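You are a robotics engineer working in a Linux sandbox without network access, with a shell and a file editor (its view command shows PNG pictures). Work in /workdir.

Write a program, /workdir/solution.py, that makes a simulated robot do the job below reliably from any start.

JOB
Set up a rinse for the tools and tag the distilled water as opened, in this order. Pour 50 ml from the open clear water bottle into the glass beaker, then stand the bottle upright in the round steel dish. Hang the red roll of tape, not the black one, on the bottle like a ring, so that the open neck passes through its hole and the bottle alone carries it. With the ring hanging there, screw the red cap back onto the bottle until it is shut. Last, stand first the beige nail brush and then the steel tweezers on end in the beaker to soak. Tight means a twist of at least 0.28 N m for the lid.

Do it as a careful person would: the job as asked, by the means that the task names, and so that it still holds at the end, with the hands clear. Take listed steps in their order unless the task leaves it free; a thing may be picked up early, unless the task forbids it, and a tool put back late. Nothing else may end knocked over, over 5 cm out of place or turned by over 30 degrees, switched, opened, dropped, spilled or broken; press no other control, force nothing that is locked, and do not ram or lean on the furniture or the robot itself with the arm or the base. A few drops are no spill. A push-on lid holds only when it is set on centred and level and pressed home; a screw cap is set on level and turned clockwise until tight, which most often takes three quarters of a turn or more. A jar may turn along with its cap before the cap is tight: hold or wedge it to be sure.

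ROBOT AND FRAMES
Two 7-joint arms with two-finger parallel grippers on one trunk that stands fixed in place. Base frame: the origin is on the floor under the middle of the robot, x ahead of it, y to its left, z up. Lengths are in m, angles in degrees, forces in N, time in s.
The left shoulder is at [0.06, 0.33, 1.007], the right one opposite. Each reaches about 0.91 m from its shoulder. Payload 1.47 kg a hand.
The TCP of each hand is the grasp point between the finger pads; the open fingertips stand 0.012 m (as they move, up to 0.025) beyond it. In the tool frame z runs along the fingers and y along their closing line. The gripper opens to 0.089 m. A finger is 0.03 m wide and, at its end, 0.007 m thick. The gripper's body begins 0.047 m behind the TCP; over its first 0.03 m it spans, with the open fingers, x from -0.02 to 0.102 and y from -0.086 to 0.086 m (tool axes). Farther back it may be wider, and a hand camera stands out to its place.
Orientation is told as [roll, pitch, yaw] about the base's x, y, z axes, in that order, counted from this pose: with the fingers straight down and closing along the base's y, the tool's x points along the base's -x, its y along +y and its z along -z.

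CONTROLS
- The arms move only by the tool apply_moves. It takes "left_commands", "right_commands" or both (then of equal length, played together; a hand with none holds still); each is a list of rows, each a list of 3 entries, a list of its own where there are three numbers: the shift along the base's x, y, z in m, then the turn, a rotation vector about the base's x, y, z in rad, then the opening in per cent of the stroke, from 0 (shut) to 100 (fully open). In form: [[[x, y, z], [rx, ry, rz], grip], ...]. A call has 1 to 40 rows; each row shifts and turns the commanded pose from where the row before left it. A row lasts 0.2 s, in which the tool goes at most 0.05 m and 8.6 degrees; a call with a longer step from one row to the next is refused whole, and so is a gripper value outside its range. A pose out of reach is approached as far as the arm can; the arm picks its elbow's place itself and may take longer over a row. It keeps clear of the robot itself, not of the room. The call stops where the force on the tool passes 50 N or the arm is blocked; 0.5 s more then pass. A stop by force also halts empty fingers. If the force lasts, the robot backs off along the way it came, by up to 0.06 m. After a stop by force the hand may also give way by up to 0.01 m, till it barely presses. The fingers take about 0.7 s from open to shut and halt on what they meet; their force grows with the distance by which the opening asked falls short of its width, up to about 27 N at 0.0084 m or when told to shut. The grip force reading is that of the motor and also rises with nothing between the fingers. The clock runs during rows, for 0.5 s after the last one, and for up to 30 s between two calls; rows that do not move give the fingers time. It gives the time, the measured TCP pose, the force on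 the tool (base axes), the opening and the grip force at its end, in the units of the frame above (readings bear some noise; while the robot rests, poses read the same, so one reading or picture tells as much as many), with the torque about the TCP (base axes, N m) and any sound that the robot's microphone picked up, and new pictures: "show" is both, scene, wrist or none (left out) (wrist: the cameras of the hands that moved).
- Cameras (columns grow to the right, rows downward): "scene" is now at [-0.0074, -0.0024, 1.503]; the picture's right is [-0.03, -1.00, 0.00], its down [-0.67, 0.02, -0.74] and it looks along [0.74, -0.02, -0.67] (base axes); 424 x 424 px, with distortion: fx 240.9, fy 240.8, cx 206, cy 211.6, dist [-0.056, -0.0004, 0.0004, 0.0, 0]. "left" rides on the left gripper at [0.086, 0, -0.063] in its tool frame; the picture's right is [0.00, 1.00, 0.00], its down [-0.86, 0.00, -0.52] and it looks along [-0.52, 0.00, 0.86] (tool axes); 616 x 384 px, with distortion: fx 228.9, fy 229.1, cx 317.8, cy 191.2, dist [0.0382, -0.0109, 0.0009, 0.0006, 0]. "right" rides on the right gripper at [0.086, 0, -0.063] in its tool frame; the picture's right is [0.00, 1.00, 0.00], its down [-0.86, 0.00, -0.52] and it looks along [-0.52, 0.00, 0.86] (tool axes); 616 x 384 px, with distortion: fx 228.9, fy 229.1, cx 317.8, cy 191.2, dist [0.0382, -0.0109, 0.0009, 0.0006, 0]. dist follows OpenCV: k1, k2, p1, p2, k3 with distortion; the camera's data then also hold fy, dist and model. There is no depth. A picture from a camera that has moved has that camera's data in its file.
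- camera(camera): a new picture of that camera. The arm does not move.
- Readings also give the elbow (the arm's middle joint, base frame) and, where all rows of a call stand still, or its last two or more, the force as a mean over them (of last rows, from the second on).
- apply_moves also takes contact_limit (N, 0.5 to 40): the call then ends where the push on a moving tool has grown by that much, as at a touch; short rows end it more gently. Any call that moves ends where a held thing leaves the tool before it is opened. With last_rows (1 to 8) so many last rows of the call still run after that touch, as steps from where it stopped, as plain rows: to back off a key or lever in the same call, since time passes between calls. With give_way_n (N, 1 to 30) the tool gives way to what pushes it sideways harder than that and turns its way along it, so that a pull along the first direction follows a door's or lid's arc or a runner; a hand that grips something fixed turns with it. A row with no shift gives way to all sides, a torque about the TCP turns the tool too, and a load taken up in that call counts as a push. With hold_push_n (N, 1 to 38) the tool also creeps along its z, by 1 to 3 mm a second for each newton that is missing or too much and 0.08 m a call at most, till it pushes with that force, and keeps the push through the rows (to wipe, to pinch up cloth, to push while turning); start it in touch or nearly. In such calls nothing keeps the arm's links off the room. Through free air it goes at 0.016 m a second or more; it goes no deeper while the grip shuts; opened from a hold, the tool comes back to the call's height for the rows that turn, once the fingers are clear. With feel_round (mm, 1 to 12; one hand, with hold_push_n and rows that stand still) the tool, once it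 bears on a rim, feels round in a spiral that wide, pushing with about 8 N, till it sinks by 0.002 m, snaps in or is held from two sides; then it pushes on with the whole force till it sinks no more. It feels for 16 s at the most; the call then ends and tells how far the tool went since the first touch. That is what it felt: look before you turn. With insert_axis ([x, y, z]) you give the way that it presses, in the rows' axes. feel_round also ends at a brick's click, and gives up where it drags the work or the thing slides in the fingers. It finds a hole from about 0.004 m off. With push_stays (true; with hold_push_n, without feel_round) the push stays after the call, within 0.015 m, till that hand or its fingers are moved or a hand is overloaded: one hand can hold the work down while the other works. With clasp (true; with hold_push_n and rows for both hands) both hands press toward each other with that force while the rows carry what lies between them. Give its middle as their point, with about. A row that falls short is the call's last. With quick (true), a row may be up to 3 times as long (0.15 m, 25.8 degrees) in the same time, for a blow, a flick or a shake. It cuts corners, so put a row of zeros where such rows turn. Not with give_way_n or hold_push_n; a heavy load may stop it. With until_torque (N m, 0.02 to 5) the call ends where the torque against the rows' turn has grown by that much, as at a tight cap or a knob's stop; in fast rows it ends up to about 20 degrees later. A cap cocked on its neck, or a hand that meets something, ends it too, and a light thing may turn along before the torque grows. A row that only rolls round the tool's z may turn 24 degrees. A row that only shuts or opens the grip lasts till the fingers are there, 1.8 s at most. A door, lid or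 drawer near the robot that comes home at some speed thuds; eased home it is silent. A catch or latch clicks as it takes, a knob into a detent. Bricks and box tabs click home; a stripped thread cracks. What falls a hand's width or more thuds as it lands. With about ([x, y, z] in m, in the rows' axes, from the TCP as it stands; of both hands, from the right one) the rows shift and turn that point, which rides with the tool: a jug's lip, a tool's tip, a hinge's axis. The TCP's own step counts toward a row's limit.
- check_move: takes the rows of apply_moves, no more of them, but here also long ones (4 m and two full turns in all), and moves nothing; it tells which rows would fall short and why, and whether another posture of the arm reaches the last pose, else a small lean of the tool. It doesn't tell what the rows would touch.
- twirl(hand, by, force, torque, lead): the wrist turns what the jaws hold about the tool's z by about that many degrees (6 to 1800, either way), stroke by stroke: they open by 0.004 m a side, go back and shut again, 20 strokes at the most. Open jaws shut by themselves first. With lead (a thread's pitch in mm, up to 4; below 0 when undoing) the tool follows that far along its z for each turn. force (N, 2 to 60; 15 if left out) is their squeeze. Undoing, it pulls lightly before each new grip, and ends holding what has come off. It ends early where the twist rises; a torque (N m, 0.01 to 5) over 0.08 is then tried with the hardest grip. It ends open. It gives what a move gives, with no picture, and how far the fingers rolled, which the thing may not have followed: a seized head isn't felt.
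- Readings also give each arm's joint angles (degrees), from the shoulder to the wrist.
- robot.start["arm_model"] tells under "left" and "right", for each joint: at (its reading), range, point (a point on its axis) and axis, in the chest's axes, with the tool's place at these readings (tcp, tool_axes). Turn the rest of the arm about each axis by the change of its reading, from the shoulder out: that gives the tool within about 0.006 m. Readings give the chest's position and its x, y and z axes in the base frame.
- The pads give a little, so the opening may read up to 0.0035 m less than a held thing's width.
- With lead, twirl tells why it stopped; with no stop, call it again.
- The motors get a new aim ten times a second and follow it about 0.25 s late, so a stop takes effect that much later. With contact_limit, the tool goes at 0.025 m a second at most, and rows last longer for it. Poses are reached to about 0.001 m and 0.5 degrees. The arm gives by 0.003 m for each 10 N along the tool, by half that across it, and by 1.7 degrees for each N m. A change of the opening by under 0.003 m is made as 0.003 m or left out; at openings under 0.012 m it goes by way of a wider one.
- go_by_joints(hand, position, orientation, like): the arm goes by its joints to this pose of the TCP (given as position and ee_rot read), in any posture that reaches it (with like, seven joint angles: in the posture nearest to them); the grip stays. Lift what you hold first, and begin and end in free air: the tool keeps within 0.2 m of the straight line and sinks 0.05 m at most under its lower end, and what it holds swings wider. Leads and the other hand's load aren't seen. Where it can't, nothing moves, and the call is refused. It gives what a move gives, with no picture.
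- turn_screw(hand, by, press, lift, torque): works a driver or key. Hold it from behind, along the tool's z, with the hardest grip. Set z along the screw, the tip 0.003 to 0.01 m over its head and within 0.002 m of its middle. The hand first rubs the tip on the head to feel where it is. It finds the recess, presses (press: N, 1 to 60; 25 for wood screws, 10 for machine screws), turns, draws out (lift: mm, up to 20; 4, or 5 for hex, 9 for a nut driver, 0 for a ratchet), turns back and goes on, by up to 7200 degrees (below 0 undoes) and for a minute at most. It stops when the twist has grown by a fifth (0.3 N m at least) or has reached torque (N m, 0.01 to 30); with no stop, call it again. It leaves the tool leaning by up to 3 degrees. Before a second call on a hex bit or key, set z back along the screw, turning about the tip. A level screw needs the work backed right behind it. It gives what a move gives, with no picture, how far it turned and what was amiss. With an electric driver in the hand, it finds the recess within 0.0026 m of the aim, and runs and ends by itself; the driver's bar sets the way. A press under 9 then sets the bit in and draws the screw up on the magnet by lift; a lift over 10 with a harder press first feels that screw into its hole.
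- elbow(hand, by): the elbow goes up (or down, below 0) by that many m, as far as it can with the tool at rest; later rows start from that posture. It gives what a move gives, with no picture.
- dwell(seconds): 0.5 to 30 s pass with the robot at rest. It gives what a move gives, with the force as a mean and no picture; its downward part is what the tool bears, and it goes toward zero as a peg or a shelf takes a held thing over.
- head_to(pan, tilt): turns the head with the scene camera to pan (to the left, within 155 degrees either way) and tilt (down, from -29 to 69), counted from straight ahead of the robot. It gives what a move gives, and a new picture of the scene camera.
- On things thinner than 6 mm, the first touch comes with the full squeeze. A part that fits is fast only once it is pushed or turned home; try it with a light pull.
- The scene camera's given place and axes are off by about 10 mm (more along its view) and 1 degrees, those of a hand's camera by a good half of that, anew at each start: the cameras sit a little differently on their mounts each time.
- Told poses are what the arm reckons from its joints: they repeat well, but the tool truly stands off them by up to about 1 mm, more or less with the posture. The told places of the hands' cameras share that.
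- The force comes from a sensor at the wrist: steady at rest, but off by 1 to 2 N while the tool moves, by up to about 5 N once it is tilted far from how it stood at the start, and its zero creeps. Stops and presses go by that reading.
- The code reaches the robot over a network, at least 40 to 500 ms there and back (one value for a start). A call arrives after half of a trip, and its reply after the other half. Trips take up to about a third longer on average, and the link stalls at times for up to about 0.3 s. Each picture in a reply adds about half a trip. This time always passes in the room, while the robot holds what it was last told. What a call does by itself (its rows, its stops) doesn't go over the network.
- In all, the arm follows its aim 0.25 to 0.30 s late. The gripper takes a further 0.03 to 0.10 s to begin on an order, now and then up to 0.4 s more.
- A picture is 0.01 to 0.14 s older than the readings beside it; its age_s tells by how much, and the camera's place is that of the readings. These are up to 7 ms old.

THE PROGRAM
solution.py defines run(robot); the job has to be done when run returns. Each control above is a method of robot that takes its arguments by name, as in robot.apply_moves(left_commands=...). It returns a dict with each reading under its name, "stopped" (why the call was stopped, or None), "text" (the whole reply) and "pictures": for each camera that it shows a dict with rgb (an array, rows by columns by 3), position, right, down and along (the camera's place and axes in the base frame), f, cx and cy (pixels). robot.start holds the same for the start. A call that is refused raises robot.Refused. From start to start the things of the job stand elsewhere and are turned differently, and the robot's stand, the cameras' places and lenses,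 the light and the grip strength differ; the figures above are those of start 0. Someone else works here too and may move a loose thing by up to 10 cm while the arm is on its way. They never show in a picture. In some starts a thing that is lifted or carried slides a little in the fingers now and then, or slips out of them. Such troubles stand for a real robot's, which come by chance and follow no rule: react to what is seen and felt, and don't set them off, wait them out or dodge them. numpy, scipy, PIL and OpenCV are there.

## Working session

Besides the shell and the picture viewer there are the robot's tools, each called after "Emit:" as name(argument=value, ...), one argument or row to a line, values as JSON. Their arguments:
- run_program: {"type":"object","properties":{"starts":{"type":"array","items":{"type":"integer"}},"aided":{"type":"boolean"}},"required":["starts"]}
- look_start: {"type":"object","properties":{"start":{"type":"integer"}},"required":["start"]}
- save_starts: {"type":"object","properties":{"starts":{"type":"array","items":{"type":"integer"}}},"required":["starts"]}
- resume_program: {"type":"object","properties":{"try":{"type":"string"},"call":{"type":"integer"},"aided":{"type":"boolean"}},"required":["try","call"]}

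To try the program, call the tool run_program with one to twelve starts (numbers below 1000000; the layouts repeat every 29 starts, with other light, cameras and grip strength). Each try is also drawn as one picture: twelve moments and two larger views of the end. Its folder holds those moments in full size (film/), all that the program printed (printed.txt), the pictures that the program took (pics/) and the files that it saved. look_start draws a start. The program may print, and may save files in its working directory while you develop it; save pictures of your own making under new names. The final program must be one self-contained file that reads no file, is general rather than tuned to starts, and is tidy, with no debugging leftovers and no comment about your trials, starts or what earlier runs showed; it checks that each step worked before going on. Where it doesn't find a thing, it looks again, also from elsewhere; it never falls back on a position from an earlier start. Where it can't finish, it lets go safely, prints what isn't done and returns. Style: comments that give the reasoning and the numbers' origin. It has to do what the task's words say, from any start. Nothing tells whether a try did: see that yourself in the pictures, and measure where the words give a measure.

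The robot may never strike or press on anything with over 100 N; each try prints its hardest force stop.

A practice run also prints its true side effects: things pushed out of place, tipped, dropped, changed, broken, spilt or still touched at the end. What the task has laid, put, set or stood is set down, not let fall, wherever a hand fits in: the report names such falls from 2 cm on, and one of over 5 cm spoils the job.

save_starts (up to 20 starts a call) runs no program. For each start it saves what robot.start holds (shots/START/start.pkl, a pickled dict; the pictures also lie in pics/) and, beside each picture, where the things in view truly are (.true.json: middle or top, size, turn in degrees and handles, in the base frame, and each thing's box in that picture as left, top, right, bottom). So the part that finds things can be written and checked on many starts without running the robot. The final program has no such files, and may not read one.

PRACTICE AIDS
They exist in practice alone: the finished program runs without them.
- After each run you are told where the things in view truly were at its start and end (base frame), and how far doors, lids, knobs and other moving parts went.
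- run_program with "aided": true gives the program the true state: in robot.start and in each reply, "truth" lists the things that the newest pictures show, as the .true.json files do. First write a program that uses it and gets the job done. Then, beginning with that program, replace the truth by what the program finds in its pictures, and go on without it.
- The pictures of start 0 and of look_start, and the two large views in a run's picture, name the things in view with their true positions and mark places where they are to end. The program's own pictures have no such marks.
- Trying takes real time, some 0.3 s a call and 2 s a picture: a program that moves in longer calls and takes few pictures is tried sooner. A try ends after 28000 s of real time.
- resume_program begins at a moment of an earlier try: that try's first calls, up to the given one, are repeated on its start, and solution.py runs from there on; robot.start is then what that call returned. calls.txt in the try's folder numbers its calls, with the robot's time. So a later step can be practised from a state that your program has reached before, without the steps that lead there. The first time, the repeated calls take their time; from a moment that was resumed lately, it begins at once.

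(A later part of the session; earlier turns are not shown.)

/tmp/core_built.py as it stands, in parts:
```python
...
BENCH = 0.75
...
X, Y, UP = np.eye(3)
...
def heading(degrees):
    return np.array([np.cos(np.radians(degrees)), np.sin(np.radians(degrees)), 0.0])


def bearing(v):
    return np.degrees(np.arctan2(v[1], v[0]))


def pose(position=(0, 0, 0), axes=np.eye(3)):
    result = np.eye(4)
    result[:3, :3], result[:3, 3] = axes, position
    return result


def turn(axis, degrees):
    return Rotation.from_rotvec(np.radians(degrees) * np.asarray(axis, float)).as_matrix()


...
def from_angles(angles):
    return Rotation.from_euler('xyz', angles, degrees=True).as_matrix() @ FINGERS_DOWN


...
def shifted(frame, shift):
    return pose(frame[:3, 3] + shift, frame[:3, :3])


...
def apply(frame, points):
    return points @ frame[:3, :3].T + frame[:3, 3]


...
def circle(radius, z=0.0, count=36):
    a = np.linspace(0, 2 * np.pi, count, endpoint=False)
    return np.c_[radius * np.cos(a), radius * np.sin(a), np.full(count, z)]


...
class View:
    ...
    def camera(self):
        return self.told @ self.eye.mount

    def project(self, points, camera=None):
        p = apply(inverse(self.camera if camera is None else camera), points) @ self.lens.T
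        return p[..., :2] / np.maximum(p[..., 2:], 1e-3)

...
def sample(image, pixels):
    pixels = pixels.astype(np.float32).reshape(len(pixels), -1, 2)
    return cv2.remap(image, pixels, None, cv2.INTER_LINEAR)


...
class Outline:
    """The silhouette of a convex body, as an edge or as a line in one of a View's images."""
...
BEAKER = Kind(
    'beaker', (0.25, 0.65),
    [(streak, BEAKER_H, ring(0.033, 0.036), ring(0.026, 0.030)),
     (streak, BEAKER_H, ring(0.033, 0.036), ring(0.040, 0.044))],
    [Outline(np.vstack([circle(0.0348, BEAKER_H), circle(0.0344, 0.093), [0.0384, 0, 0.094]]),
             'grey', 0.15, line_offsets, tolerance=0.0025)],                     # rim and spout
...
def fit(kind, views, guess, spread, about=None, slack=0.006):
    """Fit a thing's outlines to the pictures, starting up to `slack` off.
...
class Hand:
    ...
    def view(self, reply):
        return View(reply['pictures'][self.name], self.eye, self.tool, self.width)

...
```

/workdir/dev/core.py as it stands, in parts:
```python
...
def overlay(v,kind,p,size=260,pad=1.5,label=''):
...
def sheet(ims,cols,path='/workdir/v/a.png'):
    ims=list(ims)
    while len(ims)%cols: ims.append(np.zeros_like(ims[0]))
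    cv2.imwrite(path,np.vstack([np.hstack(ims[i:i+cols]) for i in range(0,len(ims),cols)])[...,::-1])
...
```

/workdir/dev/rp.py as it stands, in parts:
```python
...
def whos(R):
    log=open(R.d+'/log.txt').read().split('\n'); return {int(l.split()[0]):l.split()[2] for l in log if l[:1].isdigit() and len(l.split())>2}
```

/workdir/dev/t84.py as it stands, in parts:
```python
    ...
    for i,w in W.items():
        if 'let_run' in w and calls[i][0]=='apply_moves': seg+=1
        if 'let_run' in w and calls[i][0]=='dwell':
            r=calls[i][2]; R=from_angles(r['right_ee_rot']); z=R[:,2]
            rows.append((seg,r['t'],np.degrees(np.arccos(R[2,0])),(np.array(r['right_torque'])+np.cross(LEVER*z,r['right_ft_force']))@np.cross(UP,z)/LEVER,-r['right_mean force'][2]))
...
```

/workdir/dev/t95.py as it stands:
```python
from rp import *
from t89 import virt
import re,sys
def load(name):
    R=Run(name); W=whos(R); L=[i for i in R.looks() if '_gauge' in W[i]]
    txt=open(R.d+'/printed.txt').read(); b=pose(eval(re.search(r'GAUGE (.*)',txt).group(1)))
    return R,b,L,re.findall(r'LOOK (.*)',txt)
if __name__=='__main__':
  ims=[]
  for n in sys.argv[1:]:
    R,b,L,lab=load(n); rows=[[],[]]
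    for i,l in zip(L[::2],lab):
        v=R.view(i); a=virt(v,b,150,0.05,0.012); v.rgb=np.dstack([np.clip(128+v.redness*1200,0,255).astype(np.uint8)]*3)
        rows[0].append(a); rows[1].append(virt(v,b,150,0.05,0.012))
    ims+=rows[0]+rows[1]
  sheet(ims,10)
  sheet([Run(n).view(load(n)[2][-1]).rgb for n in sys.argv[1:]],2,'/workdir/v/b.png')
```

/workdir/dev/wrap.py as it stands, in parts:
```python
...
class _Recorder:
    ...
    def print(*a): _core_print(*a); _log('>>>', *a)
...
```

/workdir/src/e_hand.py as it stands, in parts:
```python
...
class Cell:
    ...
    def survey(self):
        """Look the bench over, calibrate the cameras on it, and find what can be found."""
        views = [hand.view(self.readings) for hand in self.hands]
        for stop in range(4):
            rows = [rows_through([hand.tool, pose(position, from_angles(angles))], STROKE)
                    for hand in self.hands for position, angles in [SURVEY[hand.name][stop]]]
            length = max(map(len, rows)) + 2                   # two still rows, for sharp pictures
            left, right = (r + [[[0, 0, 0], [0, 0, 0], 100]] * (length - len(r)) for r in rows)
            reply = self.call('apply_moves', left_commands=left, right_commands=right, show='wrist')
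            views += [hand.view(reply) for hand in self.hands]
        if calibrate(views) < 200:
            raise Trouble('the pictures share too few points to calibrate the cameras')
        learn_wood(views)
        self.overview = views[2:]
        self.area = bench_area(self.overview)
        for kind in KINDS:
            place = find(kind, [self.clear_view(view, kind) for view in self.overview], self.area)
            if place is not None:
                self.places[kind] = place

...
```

View /workdir/v/a.png

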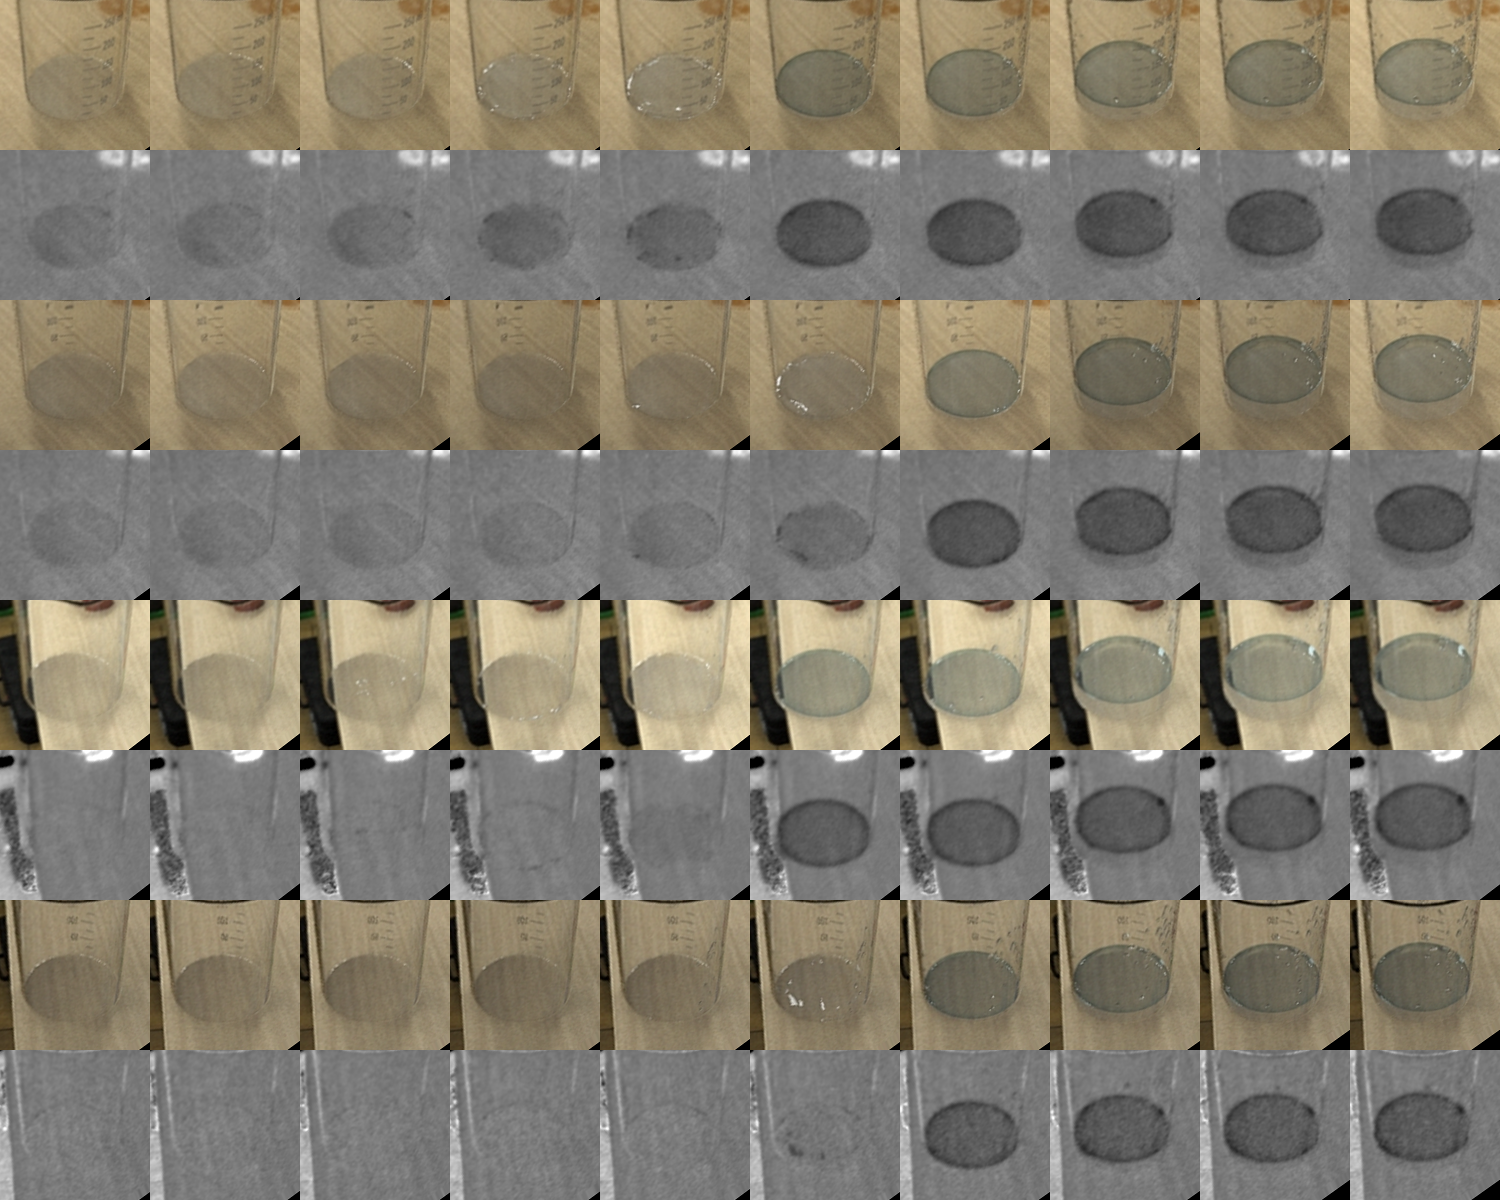

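View /workdir/v/b.png

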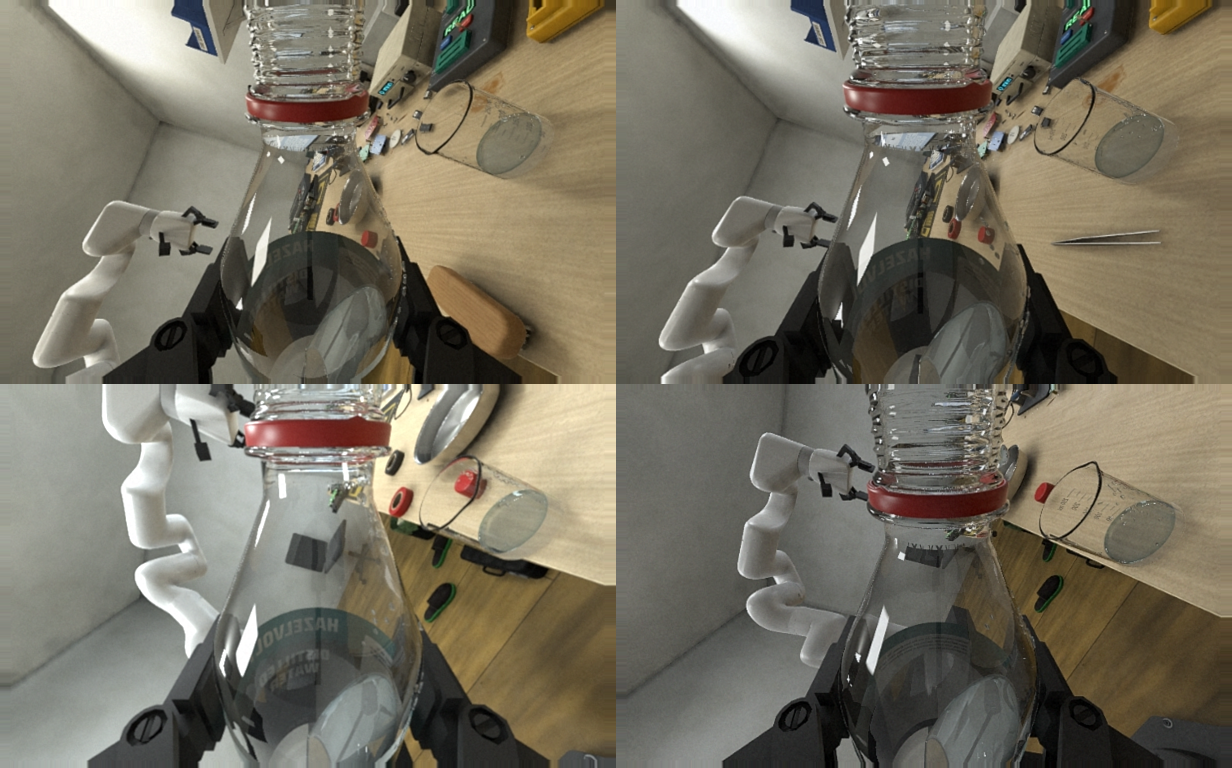

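```bash
cd /workdir/dev && export OMP_NUM_THREADS=1 OPENBLAS_NUM_THREADS=1 && cat > t96.py <<'E'
from t95 import *
W=replace(BEAKER,outlines=[Outline(circle(0.0327,0,60),'redness',-0.008)])
ims=[]
for n in sys.argv[1:]:
    R,b,L,lab=load(n); print(n, b[:2,3]*1000)
    v=R.view(L[0]); rim,sup=max((fit(BEAKER,[v],pose(b[:3,3],turn(UP,a)),np.array([.01,.01,0,0,0,.1])) for a in range(0,360,20)),key=lambda f:f[1])
    print(' spout',bearing(rim[:3,0]))
    for k,i in enumerate(L):
        v=R.view(i); p,s=fit(BEAKER,[v],rim,np.array([.01,.01,0,0,0,0]),slack=.003)
        w,s2=fit(W,[v],shifted(p,0.009*UP),np.array([0,0,.01,0,0,0]),slack=0.012); w0,s3=fit(W,[v],shifted(b,0.009*UP),np.array([0,0,.01,0,0,0]),slack=0.012)
        az=heading(bearing(b[:3,3]-v.camera[:3,3]))
        inner=np.median(sample(v.redness,v.project(apply(w,circle(.026,0,60))))); outer=np.median(sample(v.redness,v.project(apply(w,circle(.042,0,60)))))
        if k%2==0: print(f"  {lab[k//2]:34s}",end='')
        print(f" | rim {s:.2f} {1000*(p[:3,3]-b[:3,3])@az:5.2f} lvl {1000*(w[2,3]-BENCH):5.2f} {s2:.2f} abs {1000*(w0[2,3]-BENCH):5.2f} c {1000*(outer-inner):3.0f}",end='\n' if k%2 else '')
    ims+= [overlay(v,BEAKER,p,300,1.2),overlay(v,W,w,300,1.3)]
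sheet(ims,4)
E
python3 t96.py 024_start1{2,3,4,5}; grep 'fit bottle' ../runs/024_start14/log.txt | head -30 | cut -c1-100
```

```text
024_start12 [ 690.33 -100.1 ]
 spout -121.26022542641131
  empty                              | rim 0.65  3.54 lvl -0.39 0.32 abs  2.97 c  10 | rim 0.63  3.40 lvl -0.01 0.27 abs  2.83 c   9
  dip 91.07 90.80 1.00 6.2 0.1       | rim 0.69  4.66 lvl -0.42 0.34 abs  4.41 c  10 | rim 0.67  3.87 lvl -0.37 0.37 abs  3.79 c  10
  dip 91.47 91.60 0.90 5.4 0.6       | rim 0.63  3.90 lvl -0.29 0.41 abs  3.44 c  12 | rim 0.65  3.82 lvl -0.10 0.49 abs  3.33 c  10
  dip 91.87 91.90 1.30 5.2 2.1       | rim 0.71  4.03 lvl -0.45 0.51 abs  3.52 c  18 | rim 0.63  3.77 lvl  0.21 0.46 abs  3.83 c  17
  dip 92.27 92.10 1.40 9.2 4.2       | rim 0.65  3.30 lvl -0.65 0.68 abs  2.95 c  18 | rim 0.65  3.42 lvl -0.69 0.63 abs  2.82 c  16
  dip 92.67 92.80 1.40 14.1 10.1     | rim 0.67  3.52 lvl  2.76 0.98 abs  6.34 c  35 | rim 0.63  3.50 lvl  2.56 0.93 abs  6.02 c  36
  dip 92.67 92.50 1.30 11.5 12.2     | rim 0.69  3.43 lvl  3.64 0.93 abs  7.04 c  36 | rim 0.69  3.72 lvl  3.31 0.90 abs  7.09 c  35
  bulk 0 0 0 37.9 41.9               | rim 0.67  3.49 lvl 11.62 0.90 abs 15.21 c  32 | rim 0.65  3.44 lvl 11.84 0.88 abs 15.04 c  32
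  dip 93.58 93.30 1.30 46.7 43.0     | rim 0.67  3.75 lvl 12.37 0.86 abs 15.81 c  31 | rim 0.67  3.86 lvl 12.21 0.98 abs 15.84 c  31
  dip 93.62 93.70 1.40 49.2 46.9     | rim 0.67  3.69 lvl 13.08 0.95 abs 16.71 c  31 | rim 0.69  3.54 lvl 13.44 0.95 abs 16.84 c  33
024_start13 [ 677.48 -154.02]
 spout -178.68441749314368
  empty                              | rim 0.69  5.36 lvl -0.33 0.29 abs  4.42 c   9 | rim 0.69  5.25 lvl -0.32 0.19 abs  4.91 c   6
  dip 90.90 90.81 1.00 0.6 0.1       | rim 0.65  5.36 lvl -0.66 0.24 abs  3.98 c   6 | rim 0.67  4.93 lvl -0.11 0.26 abs  3.50 c   7
  dip 91.30 91.21 1.00 3.7 0.5       | rim 0.65  4.91 lvl -1.28 0.33 abs  4.09 c   9 | rim 0.69  5.08 lvl -0.80 0.33 abs  4.09 c   8
  dip 91.70 91.71 1.40 -1.0 2.1      | rim 0.69  5.21 lvl -0.84 0.26 abs  3.81 c   7 | rim 0.67  5.06 lvl -1.30 0.24 abs  4.53 c   7
  dip 92.10 92.11 1.30 2.5 5.0       | rim 0.67  5.23 lvl -0.81 0.38 abs  3.96 c   9 | rim 0.67  4.77 lvl -1.02 0.33 abs  3.24 c   9
  dip 92.50 92.31 1.40 6.6 8.5       | rim 0.67  5.15 lvl -1.13 0.52 abs  4.19 c  16 | rim 0.69  4.96 lvl -1.21 0.55 abs  3.65 c  17
  dip 92.50 92.41 1.40 0.2 11.7      | rim 0.69  5.25 lvl  0.55 0.93 abs  6.01 c  38 | rim 0.67  4.91 lvl  0.42 0.86 abs  5.63 c  37
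  bulk 0 0 0 45.2 44.2               | rim 0.69  5.16 lvl 12.41 0.88 abs 17.70 c  32 | rim 0.67  4.92 lvl 12.47 0.98 abs 17.67 c  33
  dip 94.16 94.21 1.40 49.1 48.7     | rim 0.69  5.17 lvl 13.82 0.93 abs 19.07 c  33 | rim 0.67  4.92 lvl 13.84 0.95 abs 18.91 c  33
  dip 94.30 94.21 1.50 57.2 52.1     | rim 0.65  4.96 lvl 15.32 0.91 abs 20.26 c  34 | rim 0.67  5.11 lvl 14.94 0.91 abs 20.30 c  33
024_start14 [525.63  72.81]
 spout 162.87011543261372
  empty                              | rim 0.73  3.47 lvl  9.19 0.10 abs 11.88 c  -0 | rim 0.69  3.28 lvl  8.48 0.12 abs 11.25 c   0
  dip 91.18 91.00 0.80 -0.8 0.1      | rim 0.71  3.28 lvl  9.50 0.14 abs 10.82 c   0 | rim 0.65  3.41 lvl  6.31 0.12 abs  9.45 c  -0
  dip 91.58 91.60 0.90 -2.6 0.5      | rim 0.69  3.55 lvl  8.10 0.17 abs  6.85 c   0 | rim 0.65  4.12 lvl  8.36 0.12 abs  8.18 c  -1
  dip 91.98 91.90 0.80 -0.1 1.3      | rim 0.71  3.68 lvl  7.43 0.14 abs  6.08 c   1 | rim 0.69  3.92 lvl  9.36 0.12 abs  7.34 c  -0
  dip 92.38 92.30 1.20 -2.5 3.8      | rim 0.71  3.94 lvl  6.28 0.14 abs  8.05 c   6 | rim 0.71  3.66 lvl  6.14 0.14 abs  5.46 c   6
  dip 92.78 92.90 1.20 2.8 9.0       | rim 0.67  3.82 lvl  2.50 0.95 abs  6.78 c  29 | rim 0.71  4.08 lvl  2.58 0.98 abs  7.08 c  29
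  dip 92.78 92.80 1.30 4.4 12.6      | rim 0.71  3.51 lvl  3.22 0.98 abs  7.04 c  29 | rim 0.71  3.72 lvl  3.40 0.95 abs  7.42 c  30
  bulk 0 0 0 45.1 43.3               | rim 0.70  4.11 lvl 14.96 0.98 abs 19.18 c  28 | rim 0.71  3.67 lvl 15.08 0.98 abs 18.94 c  29
  dip 94.36 94.60 1.20 57.5 48.2     | rim 0.72  3.98 lvl 16.71 1.00 abs 20.74 c  28 | rim 0.67  3.70 lvl 16.66 0.98 abs 20.53 c  29
  dip 94.55 94.40 1.20 62.4 50.6     | rim 0.73  3.43 lvl 18.07 0.98 abs 21.63 c  30 | rim 0.73  3.36 lvl 18.04 1.00 abs 21.58 c  29
024_start15 [539.85 -35.  ]
 spout -10.076233736881337
  empty                              | rim 0.94  2.22 lvl  6.74 0.15 abs  3.52 c   1 | rim 0.92  2.16 lvl  6.28 0.12 abs  8.73 c   0
  dip 90.92 90.79 1.10 5.4 0.1       | rim 0.92  1.89 lvl  8.90 0.15 abs  9.90 c   1 | rim 0.92  2.12 lvl 14.89 0.10 abs 10.13 c   0
  dip 91.32 90.89 1.10 -0.5 0.2      | rim 0.94  2.34 lvl  8.26 0.07 abs  6.49 c   1 | rim 0.86  2.33 lvl  8.15 0.15 abs  5.78 c  -1
  dip 91.72 91.39 1.00 -2.1 0.8      | rim 0.90  2.21 lvl  4.21 0.22 abs  8.67 c   0 | rim 0.92  2.20 lvl 11.52 0.14 abs  9.04 c   1
  dip 92.12 92.29 1.50 7.0 5.5       | rim 0.88  2.14 lvl  3.82 0.22 abs  5.55 c   0 | rim 0.92  2.46 lvl  4.25 0.27 abs  7.00 c  -0
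  dip 92.52 92.09 1.50 4.2 7.5       | rim 0.94  1.72 lvl  9.80 0.17 abs 11.85 c   4 | rim 0.96  1.75 lvl 10.08 0.31 abs 12.26 c   3
  dip 92.52 92.59 1.50 9.0 12.4      | rim 0.88  2.26 lvl  2.20 0.95 abs  5.11 c  29 | rim 0.88  2.17 lvl  2.54 0.95 abs  5.23 c  32
  bulk 0 0 0 44.9 44.6               | rim 0.86  1.75 lvl  8.87 0.88 abs 11.21 c  31 | rim 0.86  1.69 lvl  8.79 0.86 abs 11.08 c  31
  dip 93.35 93.29 1.40 45.4 48.1     | rim 0.87  1.58 lvl  9.55 0.91 abs 11.53 c  32 | rim 0.87  1.57 lvl  9.71 0.86 abs 11.62 c  33
  dip 93.48 93.29 1.40 49.6 50.6     | rim 0.85  1.92 lvl 10.29 0.91 abs 13.06 c  31 | rim 0.87  1.84 lvl 10.46 0.88 abs 12.73 c  31
      fit bottle 0.81 at (642.4,99.7,871.5) lean 0.0 d(0.4,-0.3,-0.0)
      fit bottle 0.74 at (639.6,101.4,871.5) lean 0.0 d(-2.7,1.8,0.0)
      fit bottle 0.74 at (639.5,101.5,871.5) lean 0.0 d(-0.1,0.1,0.0)
      fit bottle 0.85 at (640.8,100.6,871.5) lean 0.0 d(1.2,-0.9,0.0)
      fit bottle 0.85 at (640.8,100.6,871.5) lean 0.0 d(0.0,-0.0,0.0)
      fit bottle 0.87 at (639.9,100.2,871.5) lean 0.0 d(-0.9,-0.3,0.0)
      fit bottle 0.87 at (639.9,100.2,871.5) lean 0.0 d(-0.0,0.0,0.0)
      fit bottle 0.81 at (639.7,100.3,990.8) lean 0.0 d(-0.0,-0.0,0.0)
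      fit bottle 0.93 at (638.2,103.6,991.2) lean 0.0 d(-1.5,3.3,0.4)
      fit bottle 0.93 at (638.1,103.2,991.1) lean 0.5 d(-2.0,1.8,0.3)
      fit bottle 0.53 at (420.0,8.8,940.5) lean 70.1 d(-0.0,0.0,-0.0)
      fit bottle 0.93 at (418.5,12.0,943.6) lean 70.1 d(-1.5,3.3,3.1)
      fit bottle 0.93 at (418.5,12.1,943.6) lean 70.1 d(-1.4,3.6,3.1)
      fit bottle 0.80 at (400.2,95.0,880.1) lean 89.3 d(-0.0,0.0,-0.0)
      fit bottle 0.87 at (399.6,95.3,879.9) lean 89.3 d(-0.6,0.3,-0.2)
      fit bottle 0.86 at (399.8,95.5,879.9) lean 89.3 d(-0.3,1.2,-0.2)
      fit bottle 0.94 at (405.8,-68.2,941.9) lean 69.8 d(-0.0,0.0,-0.0)
      fit bottle 0.92 at (405.8,-68.1,941.7) lean 69.8 d(0.1,0.1,-0.1)
      fit bottle 0.93 at (405.9,-68.1,941.7) lean 69.8 d(0.2,0.6,-0.1)
      fit bottle 0.91 at (405.8,-68.2,941.9) lean 69.8 d(-0.0,-0.0,-0.0)
      fit bottle 0.92 at (405.8,-68.4,941.5) lean 69.8 d(0.1,-0.1,-0.3)
      fit bottle 0.92 at (405.9,-68.2,941.5) lean 69.8 d(0.2,0.4,-0.3)
      fit bottle 0.92 at (404.3,-69.1,941.4) lean 70.1 d(0.0,-0.0,0.0)
      fit bottle 0.93 at (404.6,-68.9,941.1) lean 70.1 d(0.4,0.1,-0.2)
      fit bottle 0.93 at (404.7,-68.8,941.1) lean 70.1 d(0.5,0.5,-0.2)
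      fit bottle 0.92 at (404.3,-69.1,941.4) lean 70.1 d(0.0,-0.0,0.0)
      fit bottle 0.93 at (404.6,-68.6,941.1) lean 70.1 d(0.4,0.4,-0.3)
      fit bottle 0.93 at (404.7,-68.5,941.1) lean 70.1 d(0.5,1.0,-0.3)
      fit bottle 0.94 at (405.2,-68.9,941.1) lean 70.0 d(0.0,-0.0,0.0)
      fit bottle 0.93 at (405.3,-68.7,940.9) lean 70.0 d(0.1,0.1,-0.1)
```

View /workdir/v/a.png

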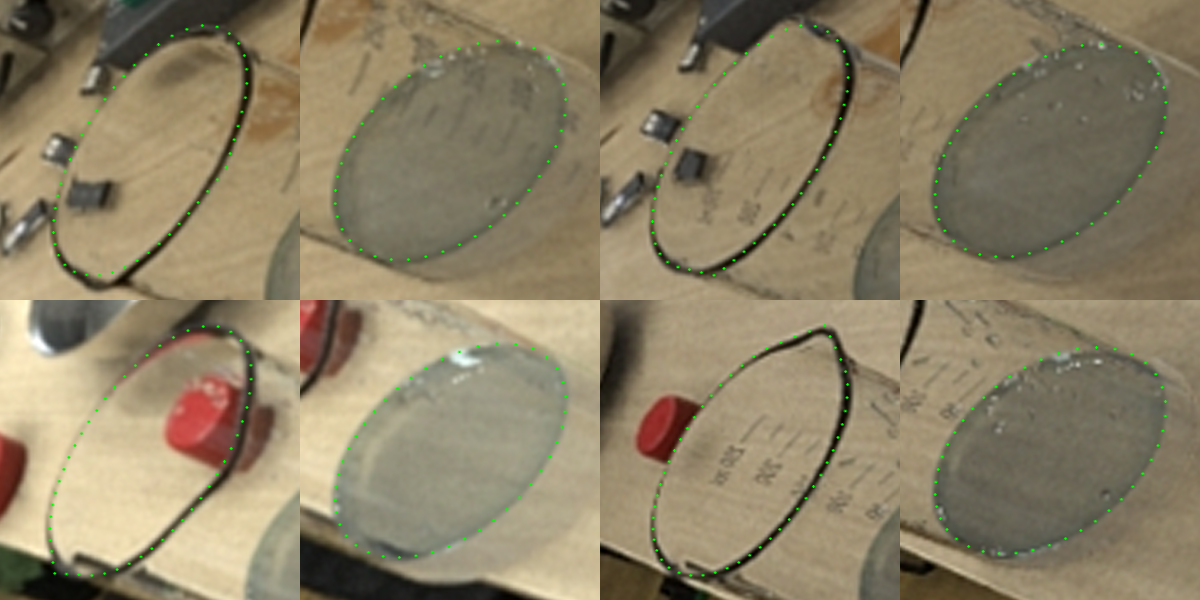

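```bash
cd /workdir/dev && export OMP_NUM_THREADS=1 OPENBLAS_NUM_THREADS=1 && grep -E '^[0-9]+ .*(weigh|tilt_to)' ../runs/024_start15/log.txt | awk '{ if ($3 ~ /tilt_to/) printf "[%s] ", $6; else printf "%s/%s ", $4,$5}' | cut -c1-1600; echo; cat > t97.py <<'E'
from t95 import *
ims=[]; zs=np.arange(14,-8,-.125)
def unwrap(v,b,img,r=0.0327,span=70,n=140):
    az=bearing(b[:3,3]-v.camera[:3,3]); a=np.radians(az+np.linspace(span,-span,n))
    P=np.stack([np.cos(a)*r+0*zs[:,None],np.sin(a)*r+0*zs[:,None],zs[:,None]/1000+0*a],-1)
    return cv2.remap(img,v.project(apply(b,P)).astype(np.float32),None,cv2.INTER_CUBIC).astype(float)
if __name__=='__main__':
  for n in sys.argv[1:]:
    R,b,L,lab=load(n)
    for k in (0,1,2,4,5,6):
        v=R.view(L[2*k] if k!=1 else L[1]); u=unwrap(v,b,v.rgb); im=np.clip((u-np.median(u[:30],(0,1)))*3+170,0,255).astype(np.uint8)
        for z in range(-6,14,2):
            r=int((zs[0]-z)*8); cv2.line(im,(0,r),(8,r),(255,0,0)); cv2.putText(im,str(z),(10,r+4),0,.3,(255,0,0))
        pl=np.full((len(zs),110,3),255,np.uint8)
        for img,col,g in ((v.grey,(0,0,0),200),(v.warm_level,(0,0,255),300),(v.redness,(255,0,0),1000),(v.yellowness,(0,160,0),500)):
            p=np.median(unwrap(v,b,img,span=45),1); p=(p-p[:20].mean())*g+90
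            cv2.polylines(pl,[np.c_[p,np.arange(len(p))].astype(np.int32)],False,col)
        ims.append(np.hstack([im,pl]))
  sheet(ims,6)
E
python3 t97.py 024_start1{2,3,4,5}
```

```text
-0.06/0.26 -0.08/0.29 -0.13/0.28 -0.09/0.28 2.26/2.72 2.17/2.74 2.25/2.72 2.20/2.71 2.15/2.12 2.15/2.16 2.08/2.15 2.12/2.13 2.18/2.14 2.08/2.14 2.15/2.16 2.18/2.20 2.09/2.20 2.15/2.20 2.15/2.21 2.19/2.25 [x^90.6] [x^88.6] 2.11/2.25 2.08/2.25 2.08/2.22 [x^90.7] [x^89.0] 2.15/2.26 2.19/2.27 2.09/2.32 [x^91.2] [x^88.7] 2.22/2.28 2.12/2.26 2.15/2.23 [x^92.1] [x^88.8] 2.02/2.20 2.11/2.19 2.08/2.17 [x^91.9] [x^88.9] 2.08/2.16 2.11/2.10 2.11/2.13 [x^92.4] [x^88.7] 2.03/2.19 2.12/2.19 2.02/2.19 [x^92.5] 1.84/2.10 1.84/2.07 1.84/2.02 1.85/2.05 [x^93.0] 1.68/2.12 [x^88.4] 1.75/1.94 1.72/1.93 1.73/1.96 1.65/1.98 1.72/2.00 1.69/1.98 1.69/1.99 1.62/2.03 1.72/2.03 1.70/2.06 1.69/2.06 1.66/2.02 1.66/2.05 1.76/2.03 1.71/2.03 1.69/2.03 [x^93.1] [x^88.5] 1.71/1.94 1.72/1.96 1.66/1.98 [x^93.1] [x^88.7] 1.69/1.96 1.62/1.97 1.65/1.99 
```

View /workdir/v/a.png

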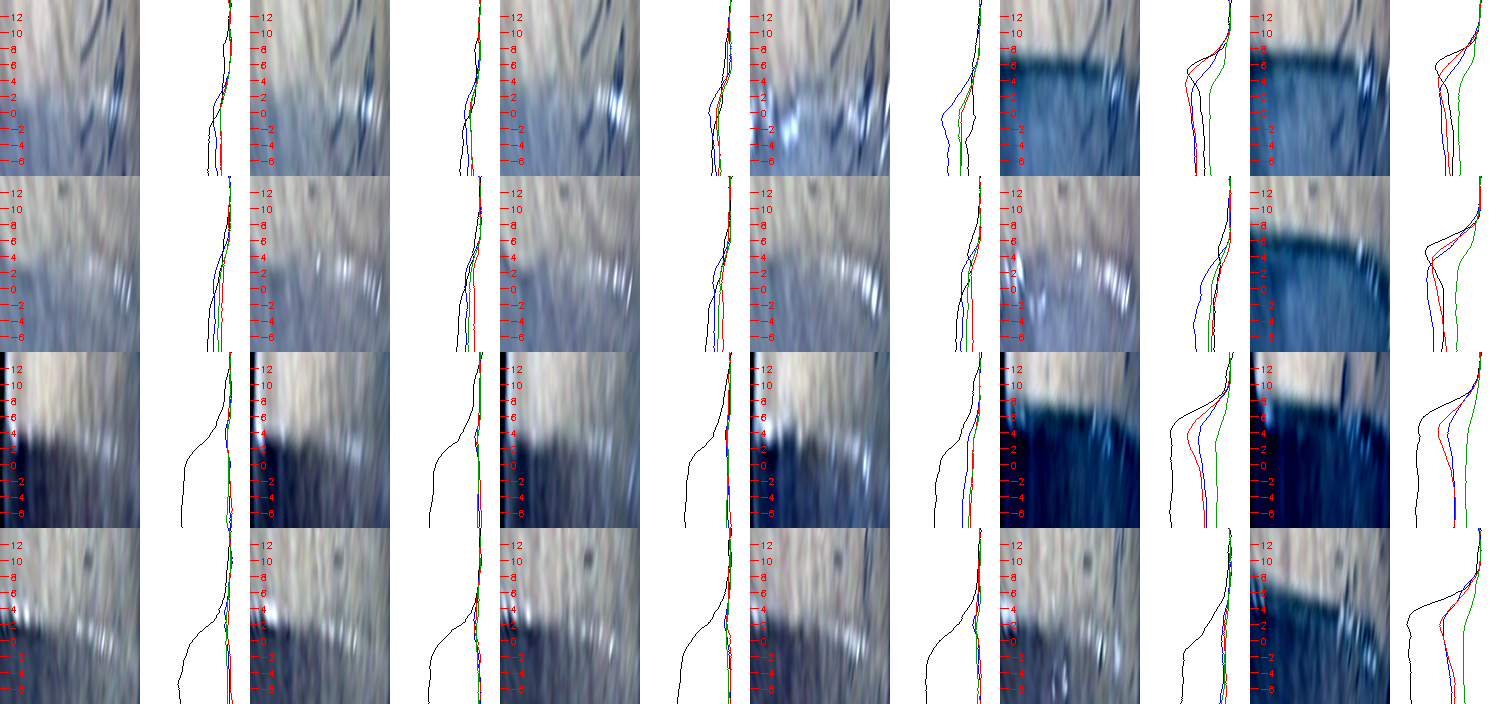

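```bash
cd /workdir/dev && export OMP_NUM_THREADS=1 OPENBLAS_NUM_THREADS=1 && cat > t98.py <<'E'
# per run: list of events (tilt, t) and levels
from t95 import *
W_=replace(BEAKER,outlines=[Outline(circle(0.0327,0,60),'redness',-0.008)])
out={}
for n in ['024_start%d'%k for k in (12,13,14,15)]+['023_start%d'%k for k in (5,6,7,8,9,10,11,3)]:
    R,b,L,lab=load(n); W=whos(R); ev=[]; h=0.009
    for i in sorted(W):
        if R.calls[i][0]=='apply_moves' and ('tilt_to' in W[i] or W[i].endswith('_let_run2/move')):
            r=R.state[i]; ev.append(('t',np.degrees(np.arccos(from_angles(r['right_ee_rot'])[2,0])),r['t'],len(R.calls[i][1]['right_commands'])))
        if i in L:
            v=R.view(i); w,s=max((fit(W_,[v],shifted(b,z*UP),np.array([0,0,.01,0,0,0]),slack=0.008) for z in (.007,.015,.023)),key=lambda f:f[1])
            ev.append(('l',1000*(w[2,3]-BENCH),s))
    out[n]=ev; print(n,' '.join(f'[{e[1]:.1f}@{e[2]%100:.1f}/{e[3]}]' if e[0]=='t' else (f'{e[1]:.1f}({e[2]:.1f})' if e[2]>.55 else '-') for e in ev))
pickle.dump(out,open('dips.pkl','wb'))
E
python3 t98.py
```

```text
024_start12 - - [90.8@87.3/1] [89.1@88.3/1] - - [91.6@3.3/1] [88.7@4.2/1] - - [91.9@19.7/3] [88.8@21.0/3] 3.7(0.6) - [92.1@36.6/3] [88.9@38.0/3] 3.0(0.7) 2.8(0.6) [92.8@53.5/3] [88.8@54.9/3] 6.3(1.0) 6.0(1.0) [92.5@70.2/3] [89.0@71.5/3] 7.0(1.0) 7.1(0.9) [93.2@87.1/3] [88.7@0.9/3] 15.0(0.9) 15.0(0.9) [93.3@32.8/3] [89.1@34.1/3] 15.8(0.9) 15.9(0.9) [93.7@49.6/3] [89.0@51.0/3] 16.6(1.0) 16.8(1.0)
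024_start13 - - [90.8@90.2/1] [88.9@91.2/1] - - [91.2@6.2/1] [88.6@7.2/1] - - [91.7@23.3/3] [88.6@24.7/3] - - [92.1@40.6/3] [88.7@41.9/3] - - [92.3@57.7/3] [88.7@59.1/3] 4.2(0.6) 3.7(0.6) [92.4@74.9/3] [88.7@76.3/3] 6.0(0.9) 5.7(0.9) [92.7@92.1/3] [93.9@98.4/1] [88.6@6.2/3] 17.7(0.9) 17.7(0.9) [94.2@38.6/3] [88.6@40.0/3] 19.1(0.9) 18.9(1.0) [94.2@55.9/3] [88.7@57.4/3] 20.3(0.9) 20.4(0.9)
024_start14 - - [91.0@78.0/1] [89.0@78.8/1] - - [91.6@92.0/1] [89.3@92.9/1] - - [91.9@6.7/3] [89.4@7.5/1] - - [92.3@21.4/3] [88.9@22.6/3] - - [92.9@36.3/3] [89.0@37.5/3] 6.8(0.9) 7.1(0.8) [92.8@51.4/3] [88.9@52.7/3] 7.1(0.9) 7.4(0.9) [93.4@66.3/3] [93.7@71.5/1] [93.7@76.6/1] [94.1@81.7/1] [89.2@84.0/3] 19.1(0.9) 18.9(0.8) [94.6@11.6/3] [89.0@12.8/3] 20.8(0.9) 20.5(0.9) [94.4@26.6/3] [89.2@27.8/3] 21.7(0.8) 21.6(0.8)
024_start15 - - [90.6@92.1/1] [88.6@93.2/1] - - [90.7@9.1/1] [89.0@10.2/1] - - [91.2@26.2/1] [88.7@27.2/1] - - [92.1@43.7/3] [88.8@45.2/3] - - [91.9@61.5/3] [88.9@63.0/3] - - [92.4@79.4/3] [88.7@80.9/3] - 5.5(0.6) [92.5@97.4/3] [93.0@3.9/1] [88.4@6.7/3] 11.2(0.6) 10.9(0.6) [93.1@41.0/3] [88.5@42.4/3] - 11.6(0.6) [93.1@58.8/3] [88.7@60.2/3] 12.9(0.6) 12.7(0.6)
023_start5 - [92.4@81.4/3] [93.5@86.6/1] [88.5@95.6/3] - [94.0@14.5/3] [88.4@15.7/3] 16.5(0.6) [94.1@26.1/3] [88.7@27.3/3] 17.6(0.6) [94.1@37.6/3] [88.4@38.8/3] 19.4(0.7) [94.2@49.7/4] [88.8@50.9/3] 19.6(0.7)
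023_start6 - [92.8@79.1/3] [92.9@84.1/1] [93.2@89.1/1] [93.4@94.1/1] [89.0@99.5/3] 14.3(0.7) [93.8@18.2/3] [88.9@19.4/3] 15.4(0.8) [94.1@29.7/3] [89.2@30.9/3] 16.8(0.7) [94.0@41.2/3] [89.0@42.4/3] 17.8(0.8) [94.4@52.8/3] [89.0@54.0/3] 19.3(0.8)
023_start7 - [92.6@91.4/3] [93.0@97.5/1] [93.4@3.8/1] [89.0@7.8/3] 14.7(0.8) [93.9@29.4/3] [89.1@30.8/3] 16.3(0.8) [94.1@42.4/3] [88.9@43.8/3] 17.8(0.8) [93.8@55.0/3] [89.0@56.5/3] 18.5(0.9) [94.3@67.8/3] [89.0@69.2/3] 19.5(0.9)
023_start8 - [92.7@91.8/3] [93.2@98.1/1] [89.2@5.9/3] 16.4(0.9) [93.1@27.7/3] [88.8@29.2/3] 16.8(0.9) [94.1@40.3/3] [88.9@41.8/3] 18.2(0.9) [93.7@53.1/3] [89.1@54.5/3] 19.2(0.9) [94.2@65.9/3] [88.6@67.3/3] 20.3(0.8)
023_start9 - [92.7@81.9/3] [93.6@87.3/1] [89.1@90.8/3] [93.5@1.0/3] [93.5@6.3/1] [93.8@11.6/1] [89.3@15.2/3] 17.9(1.0) [94.4@34.8/3] [89.1@36.0/3] 19.8(1.0) [94.5@46.6/3] [89.2@47.9/3] 21.2(1.0) [94.2@58.6/3] [89.3@59.8/3] 21.7(1.0) [94.7@70.5/3] [89.0@71.8/3] 23.2(1.0)
023_start10 - [92.8@84.5/3] [93.2@90.0/1] [93.4@4.8/1] [89.3@6.1/3] 16.4(0.8) [93.7@26.2/3] [89.3@27.5/3] 17.8(0.8) [94.0@38.3/3] [89.2@39.6/3] 19.4(0.9) [93.8@50.6/3] [89.2@51.9/3] 19.5(0.8) [94.1@62.7/3] [89.1@64.0/3] 21.1(0.8)
023_start11 - [92.8@93.0/3] [92.8@0.4/1] [93.4@6.6/1] [88.6@8.0/3] 15.2(0.8) [93.5@29.9/3] [88.8@31.3/3] 15.6(0.8) [93.9@42.5/3] [89.0@43.9/3] 17.6(0.8) [93.5@55.1/3] [88.8@56.5/3] 18.6(0.7) [93.9@67.8/3] [89.1@69.2/3] 19.5(0.8)
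023_start3 - [92.5@78.4/3] [93.4@83.4/1] [88.8@91.9/3] 15.7(0.9) [93.7@10.3/3] [88.8@11.5/3] 16.5(0.8) [94.5@21.5/3] [88.6@22.7/3] 18.3(0.9) [93.8@32.6/3] [88.9@33.8/3] 18.9(0.9) [94.4@43.7/3] [88.9@44.9/3] 20.1(0.9)
```

```bash
cd /workdir/dev && export OMP_NUM_THREADS=1 OPENBLAS_NUM_THREADS=1 && cat > t99.py <<'E'
import pickle,numpy as np
from scipy.optimize import least_squares
np.set_printoptions(precision=1,suppress=True,linewidth=200)
D=pickle.load(open('dips.pkl','rb')); names=list(D)
def sim(ev,th0,g,fade,dead,power):
    V=0;tilt=0;t=0;res=[]
    for e in ev:
        if e[0]=='t':
            te=e[2]-(dead if e[1]<90 else 0)
            if tilt>90:
                n=max(int((te-t)/.1),1)
                for _ in range(n):
                    h=max(g*(tilt-th0)-V,0); V+=(te-t)/n*15*(h/15)**power/fade
            tilt,t=e[1],te
        else: res.append((V,e[1],e[2]))
    return np.array(res)
def resid(x,show=False,power=None):
    g,fade,dead,p=x[:4]; r=[]; p=power or p
    for k,n in enumerate(names):
        th0,z0=x[4+2*k:6+2*k]; a=sim(D[n],th0,g,fade,dead,p); wet=(a[:,2]>.55)&(a[:,1]>4.6)
        e=(a[wet,1]-z0)/.298-a[wet,0]; w=.7 if n<'024' else .7
        r+=list(e/w)+[(z0-4)/.9]
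        if n>'024': r+=list(np.maximum(a[~wet&(np.arange(len(a))<14),0]-5,0)/1)
        if show: print(n,f'{th0:.2f} z0 {z0:.1f}',a[::2 if n>'024' else 1,0],e[::2 if n>'024' else 1])
    return np.array(r+[(x[3]-1)*.1])
for power in (1,None):
    x0=np.r_[27,4.5,0,1,np.tile([91.7,4],len(names))]; s=least_squares(resid,x0,loss='soft_l1',kwargs=dict(power=power)); print(np.round(s.x[:4],2).tolist(),s.cost); resid(s.x,True,power)
E
python3 t99.py; grep -h ONSET ../runs/024*/printed.txt
```

```text
[30.25, 5.66, 0.01, 1.0] 37.554477194988195
024_start12 91.87 z0 4.0 [ 0.   0.   0.   0.2  1.7  7.5  9.9 37.7 38.8 42.5] [ 0.2  0.1 -1.1  0.7 -0.5]
024_start13 92.14 z0 5.0 [ 0.   0.   0.   0.   0.   1.1  2.6 43.  47.3 50.8] [ 0.8 -0.3 -0.   0.5]
024_start14 92.24 z0 5.5 [ 0.   0.   0.   0.   0.3  4.1  6.7 46.  50.9 53.7] [ 0.3 -1.4 -0.2  0.4  0.6]
024_start15 91.83 z0 4.0 [ 0.   0.   0.   0.   1.9  1.9  5.5 23.3 26.6 29.2] [-0.4 -0.   0.8]
023_start5 92.00 z0 4.0 [ 0.  37.7 42.  46.1 49.5 52.7] [-0.1 -0.3  2.2 -0.3]
023_start6 92.07 z0 3.9 [ 0.  35.7 38.8 43.2 46.1 50.7] [-1.  -0.4  0.1  0.3  0.8]
023_start7 91.94 z0 4.1 [ 0.  35.2 40.5 46.  48.4 53.4] [ 0.4  0.4  0.1 -0.1 -1.9]
023_start8 91.70 z0 4.3 [ 0.  39.1 39.8 47.5 50.3 55.9] [ 1.7  2.1 -0.7 -0.1 -2.1]
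023_start9 92.00 z0 4.0 [ 0.  48.5 53.1 57.8 59.5 64. ] [-1.7 -0.   0.1  0.2  0.4]
023_start10 91.77 z0 4.0 [ 0.  43.3 46.4 50.8 53.  56.6] [-1.5 -0.   1.1 -0.7  0.9]
023_start11 91.68 z0 4.1 [ 0.  35.4 39.7 45.7 47.8 52. ] [ 2.  -1.1 -0.4  0.9 -0.3]
023_start3 91.92 z0 4.3 [ 0.  37.1 40.3 47.5 49.3 54.2] [ 1.4  0.8 -0.3 -0.3 -1. ]
[29.22, 4.31, 0.01, 0.47] 31.467321447033747
024_start12 91.85 z0 3.3 [ 0.   0.   0.   1.2  4.1  9.8 13.1 39.6 41.3 45.5] [ 0.6 -0.4 -0.3  0.9 -0.9]
024_start13 92.17 z0 4.4 [ 0.   0.   0.   0.   0.   2.2  4.6 44.7 49.2 53.1] [ 0.7 -0.1  0.   0.1]
024_start14 92.27 z0 5.0 [ 0.   0.   0.   0.   0.7  5.   8.5 47.8 52.3 55.5] [ 1.1 -1.5 -0.4  0.5  0.4]
024_start15 91.97 z0 3.8 [ 0.   0.   0.   0.   2.3  2.3  6.3 23.8 27.3 30.1] [-0.5  0.2  0.6]
023_start5 92.12 z0 4.0 [ 0.  37.8 42.  46.  49.4 52.8] [-0.1 -0.2  2.2 -0.5]
023_start6 92.19 z0 4.0 [ 0.  35.3 38.7 42.9 46.  50.4] [-0.8 -0.5  0.2  0.2  0.9]
023_start7 92.08 z0 4.0 [ 0.  36.1 40.9 45.9 48.4 53.1] [-0.2  0.2  0.4  0.2 -1.3]
023_start8 91.78 z0 4.2 [ 0.  40.7 40.7 47.2 50.6 55.8] [ 0.3  1.5 -0.1 -0.1 -1.7]
023_start9 92.09 z0 4.0 [ 0.  48.5 52.9 57.5 59.5 64. ] [-1.9  0.1  0.3  0.   0.3]
023_start10 91.84 z0 4.0 [ 0.  42.3 46.  50.5 53.3 57.2] [-0.6  0.2  1.2 -1.1  0.2]
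023_start11 91.75 z0 4.0 [ 0.  35.4 40.  45.6 48.2 52.6] [ 2.2 -1.2 -0.   0.6 -0.7]
023_start3 92.02 z0 4.1 [ 0.  38.4 41.7 47.3 49.5 54. ] [ 0.5 -0.3  0.4 -0.1 -0.4]
ONSET 91.87
ONSET 91.7
ONSET 91.98
ONSET 91.72/workdir/dev/t99.py:13: RuntimeWarning: divide by zero encountered in scalar power
  h=max(g*(tilt-th0)-V,0); V+=(te-t)/n*15*(h/15)**power/fade
/workdir/dev/t99.py:13: RuntimeWarning: overflow encountered in scalar power
  h=max(g*(tilt-th0)-V,0); V+=(te-t)/n*15*(h/15)**power/fade
```

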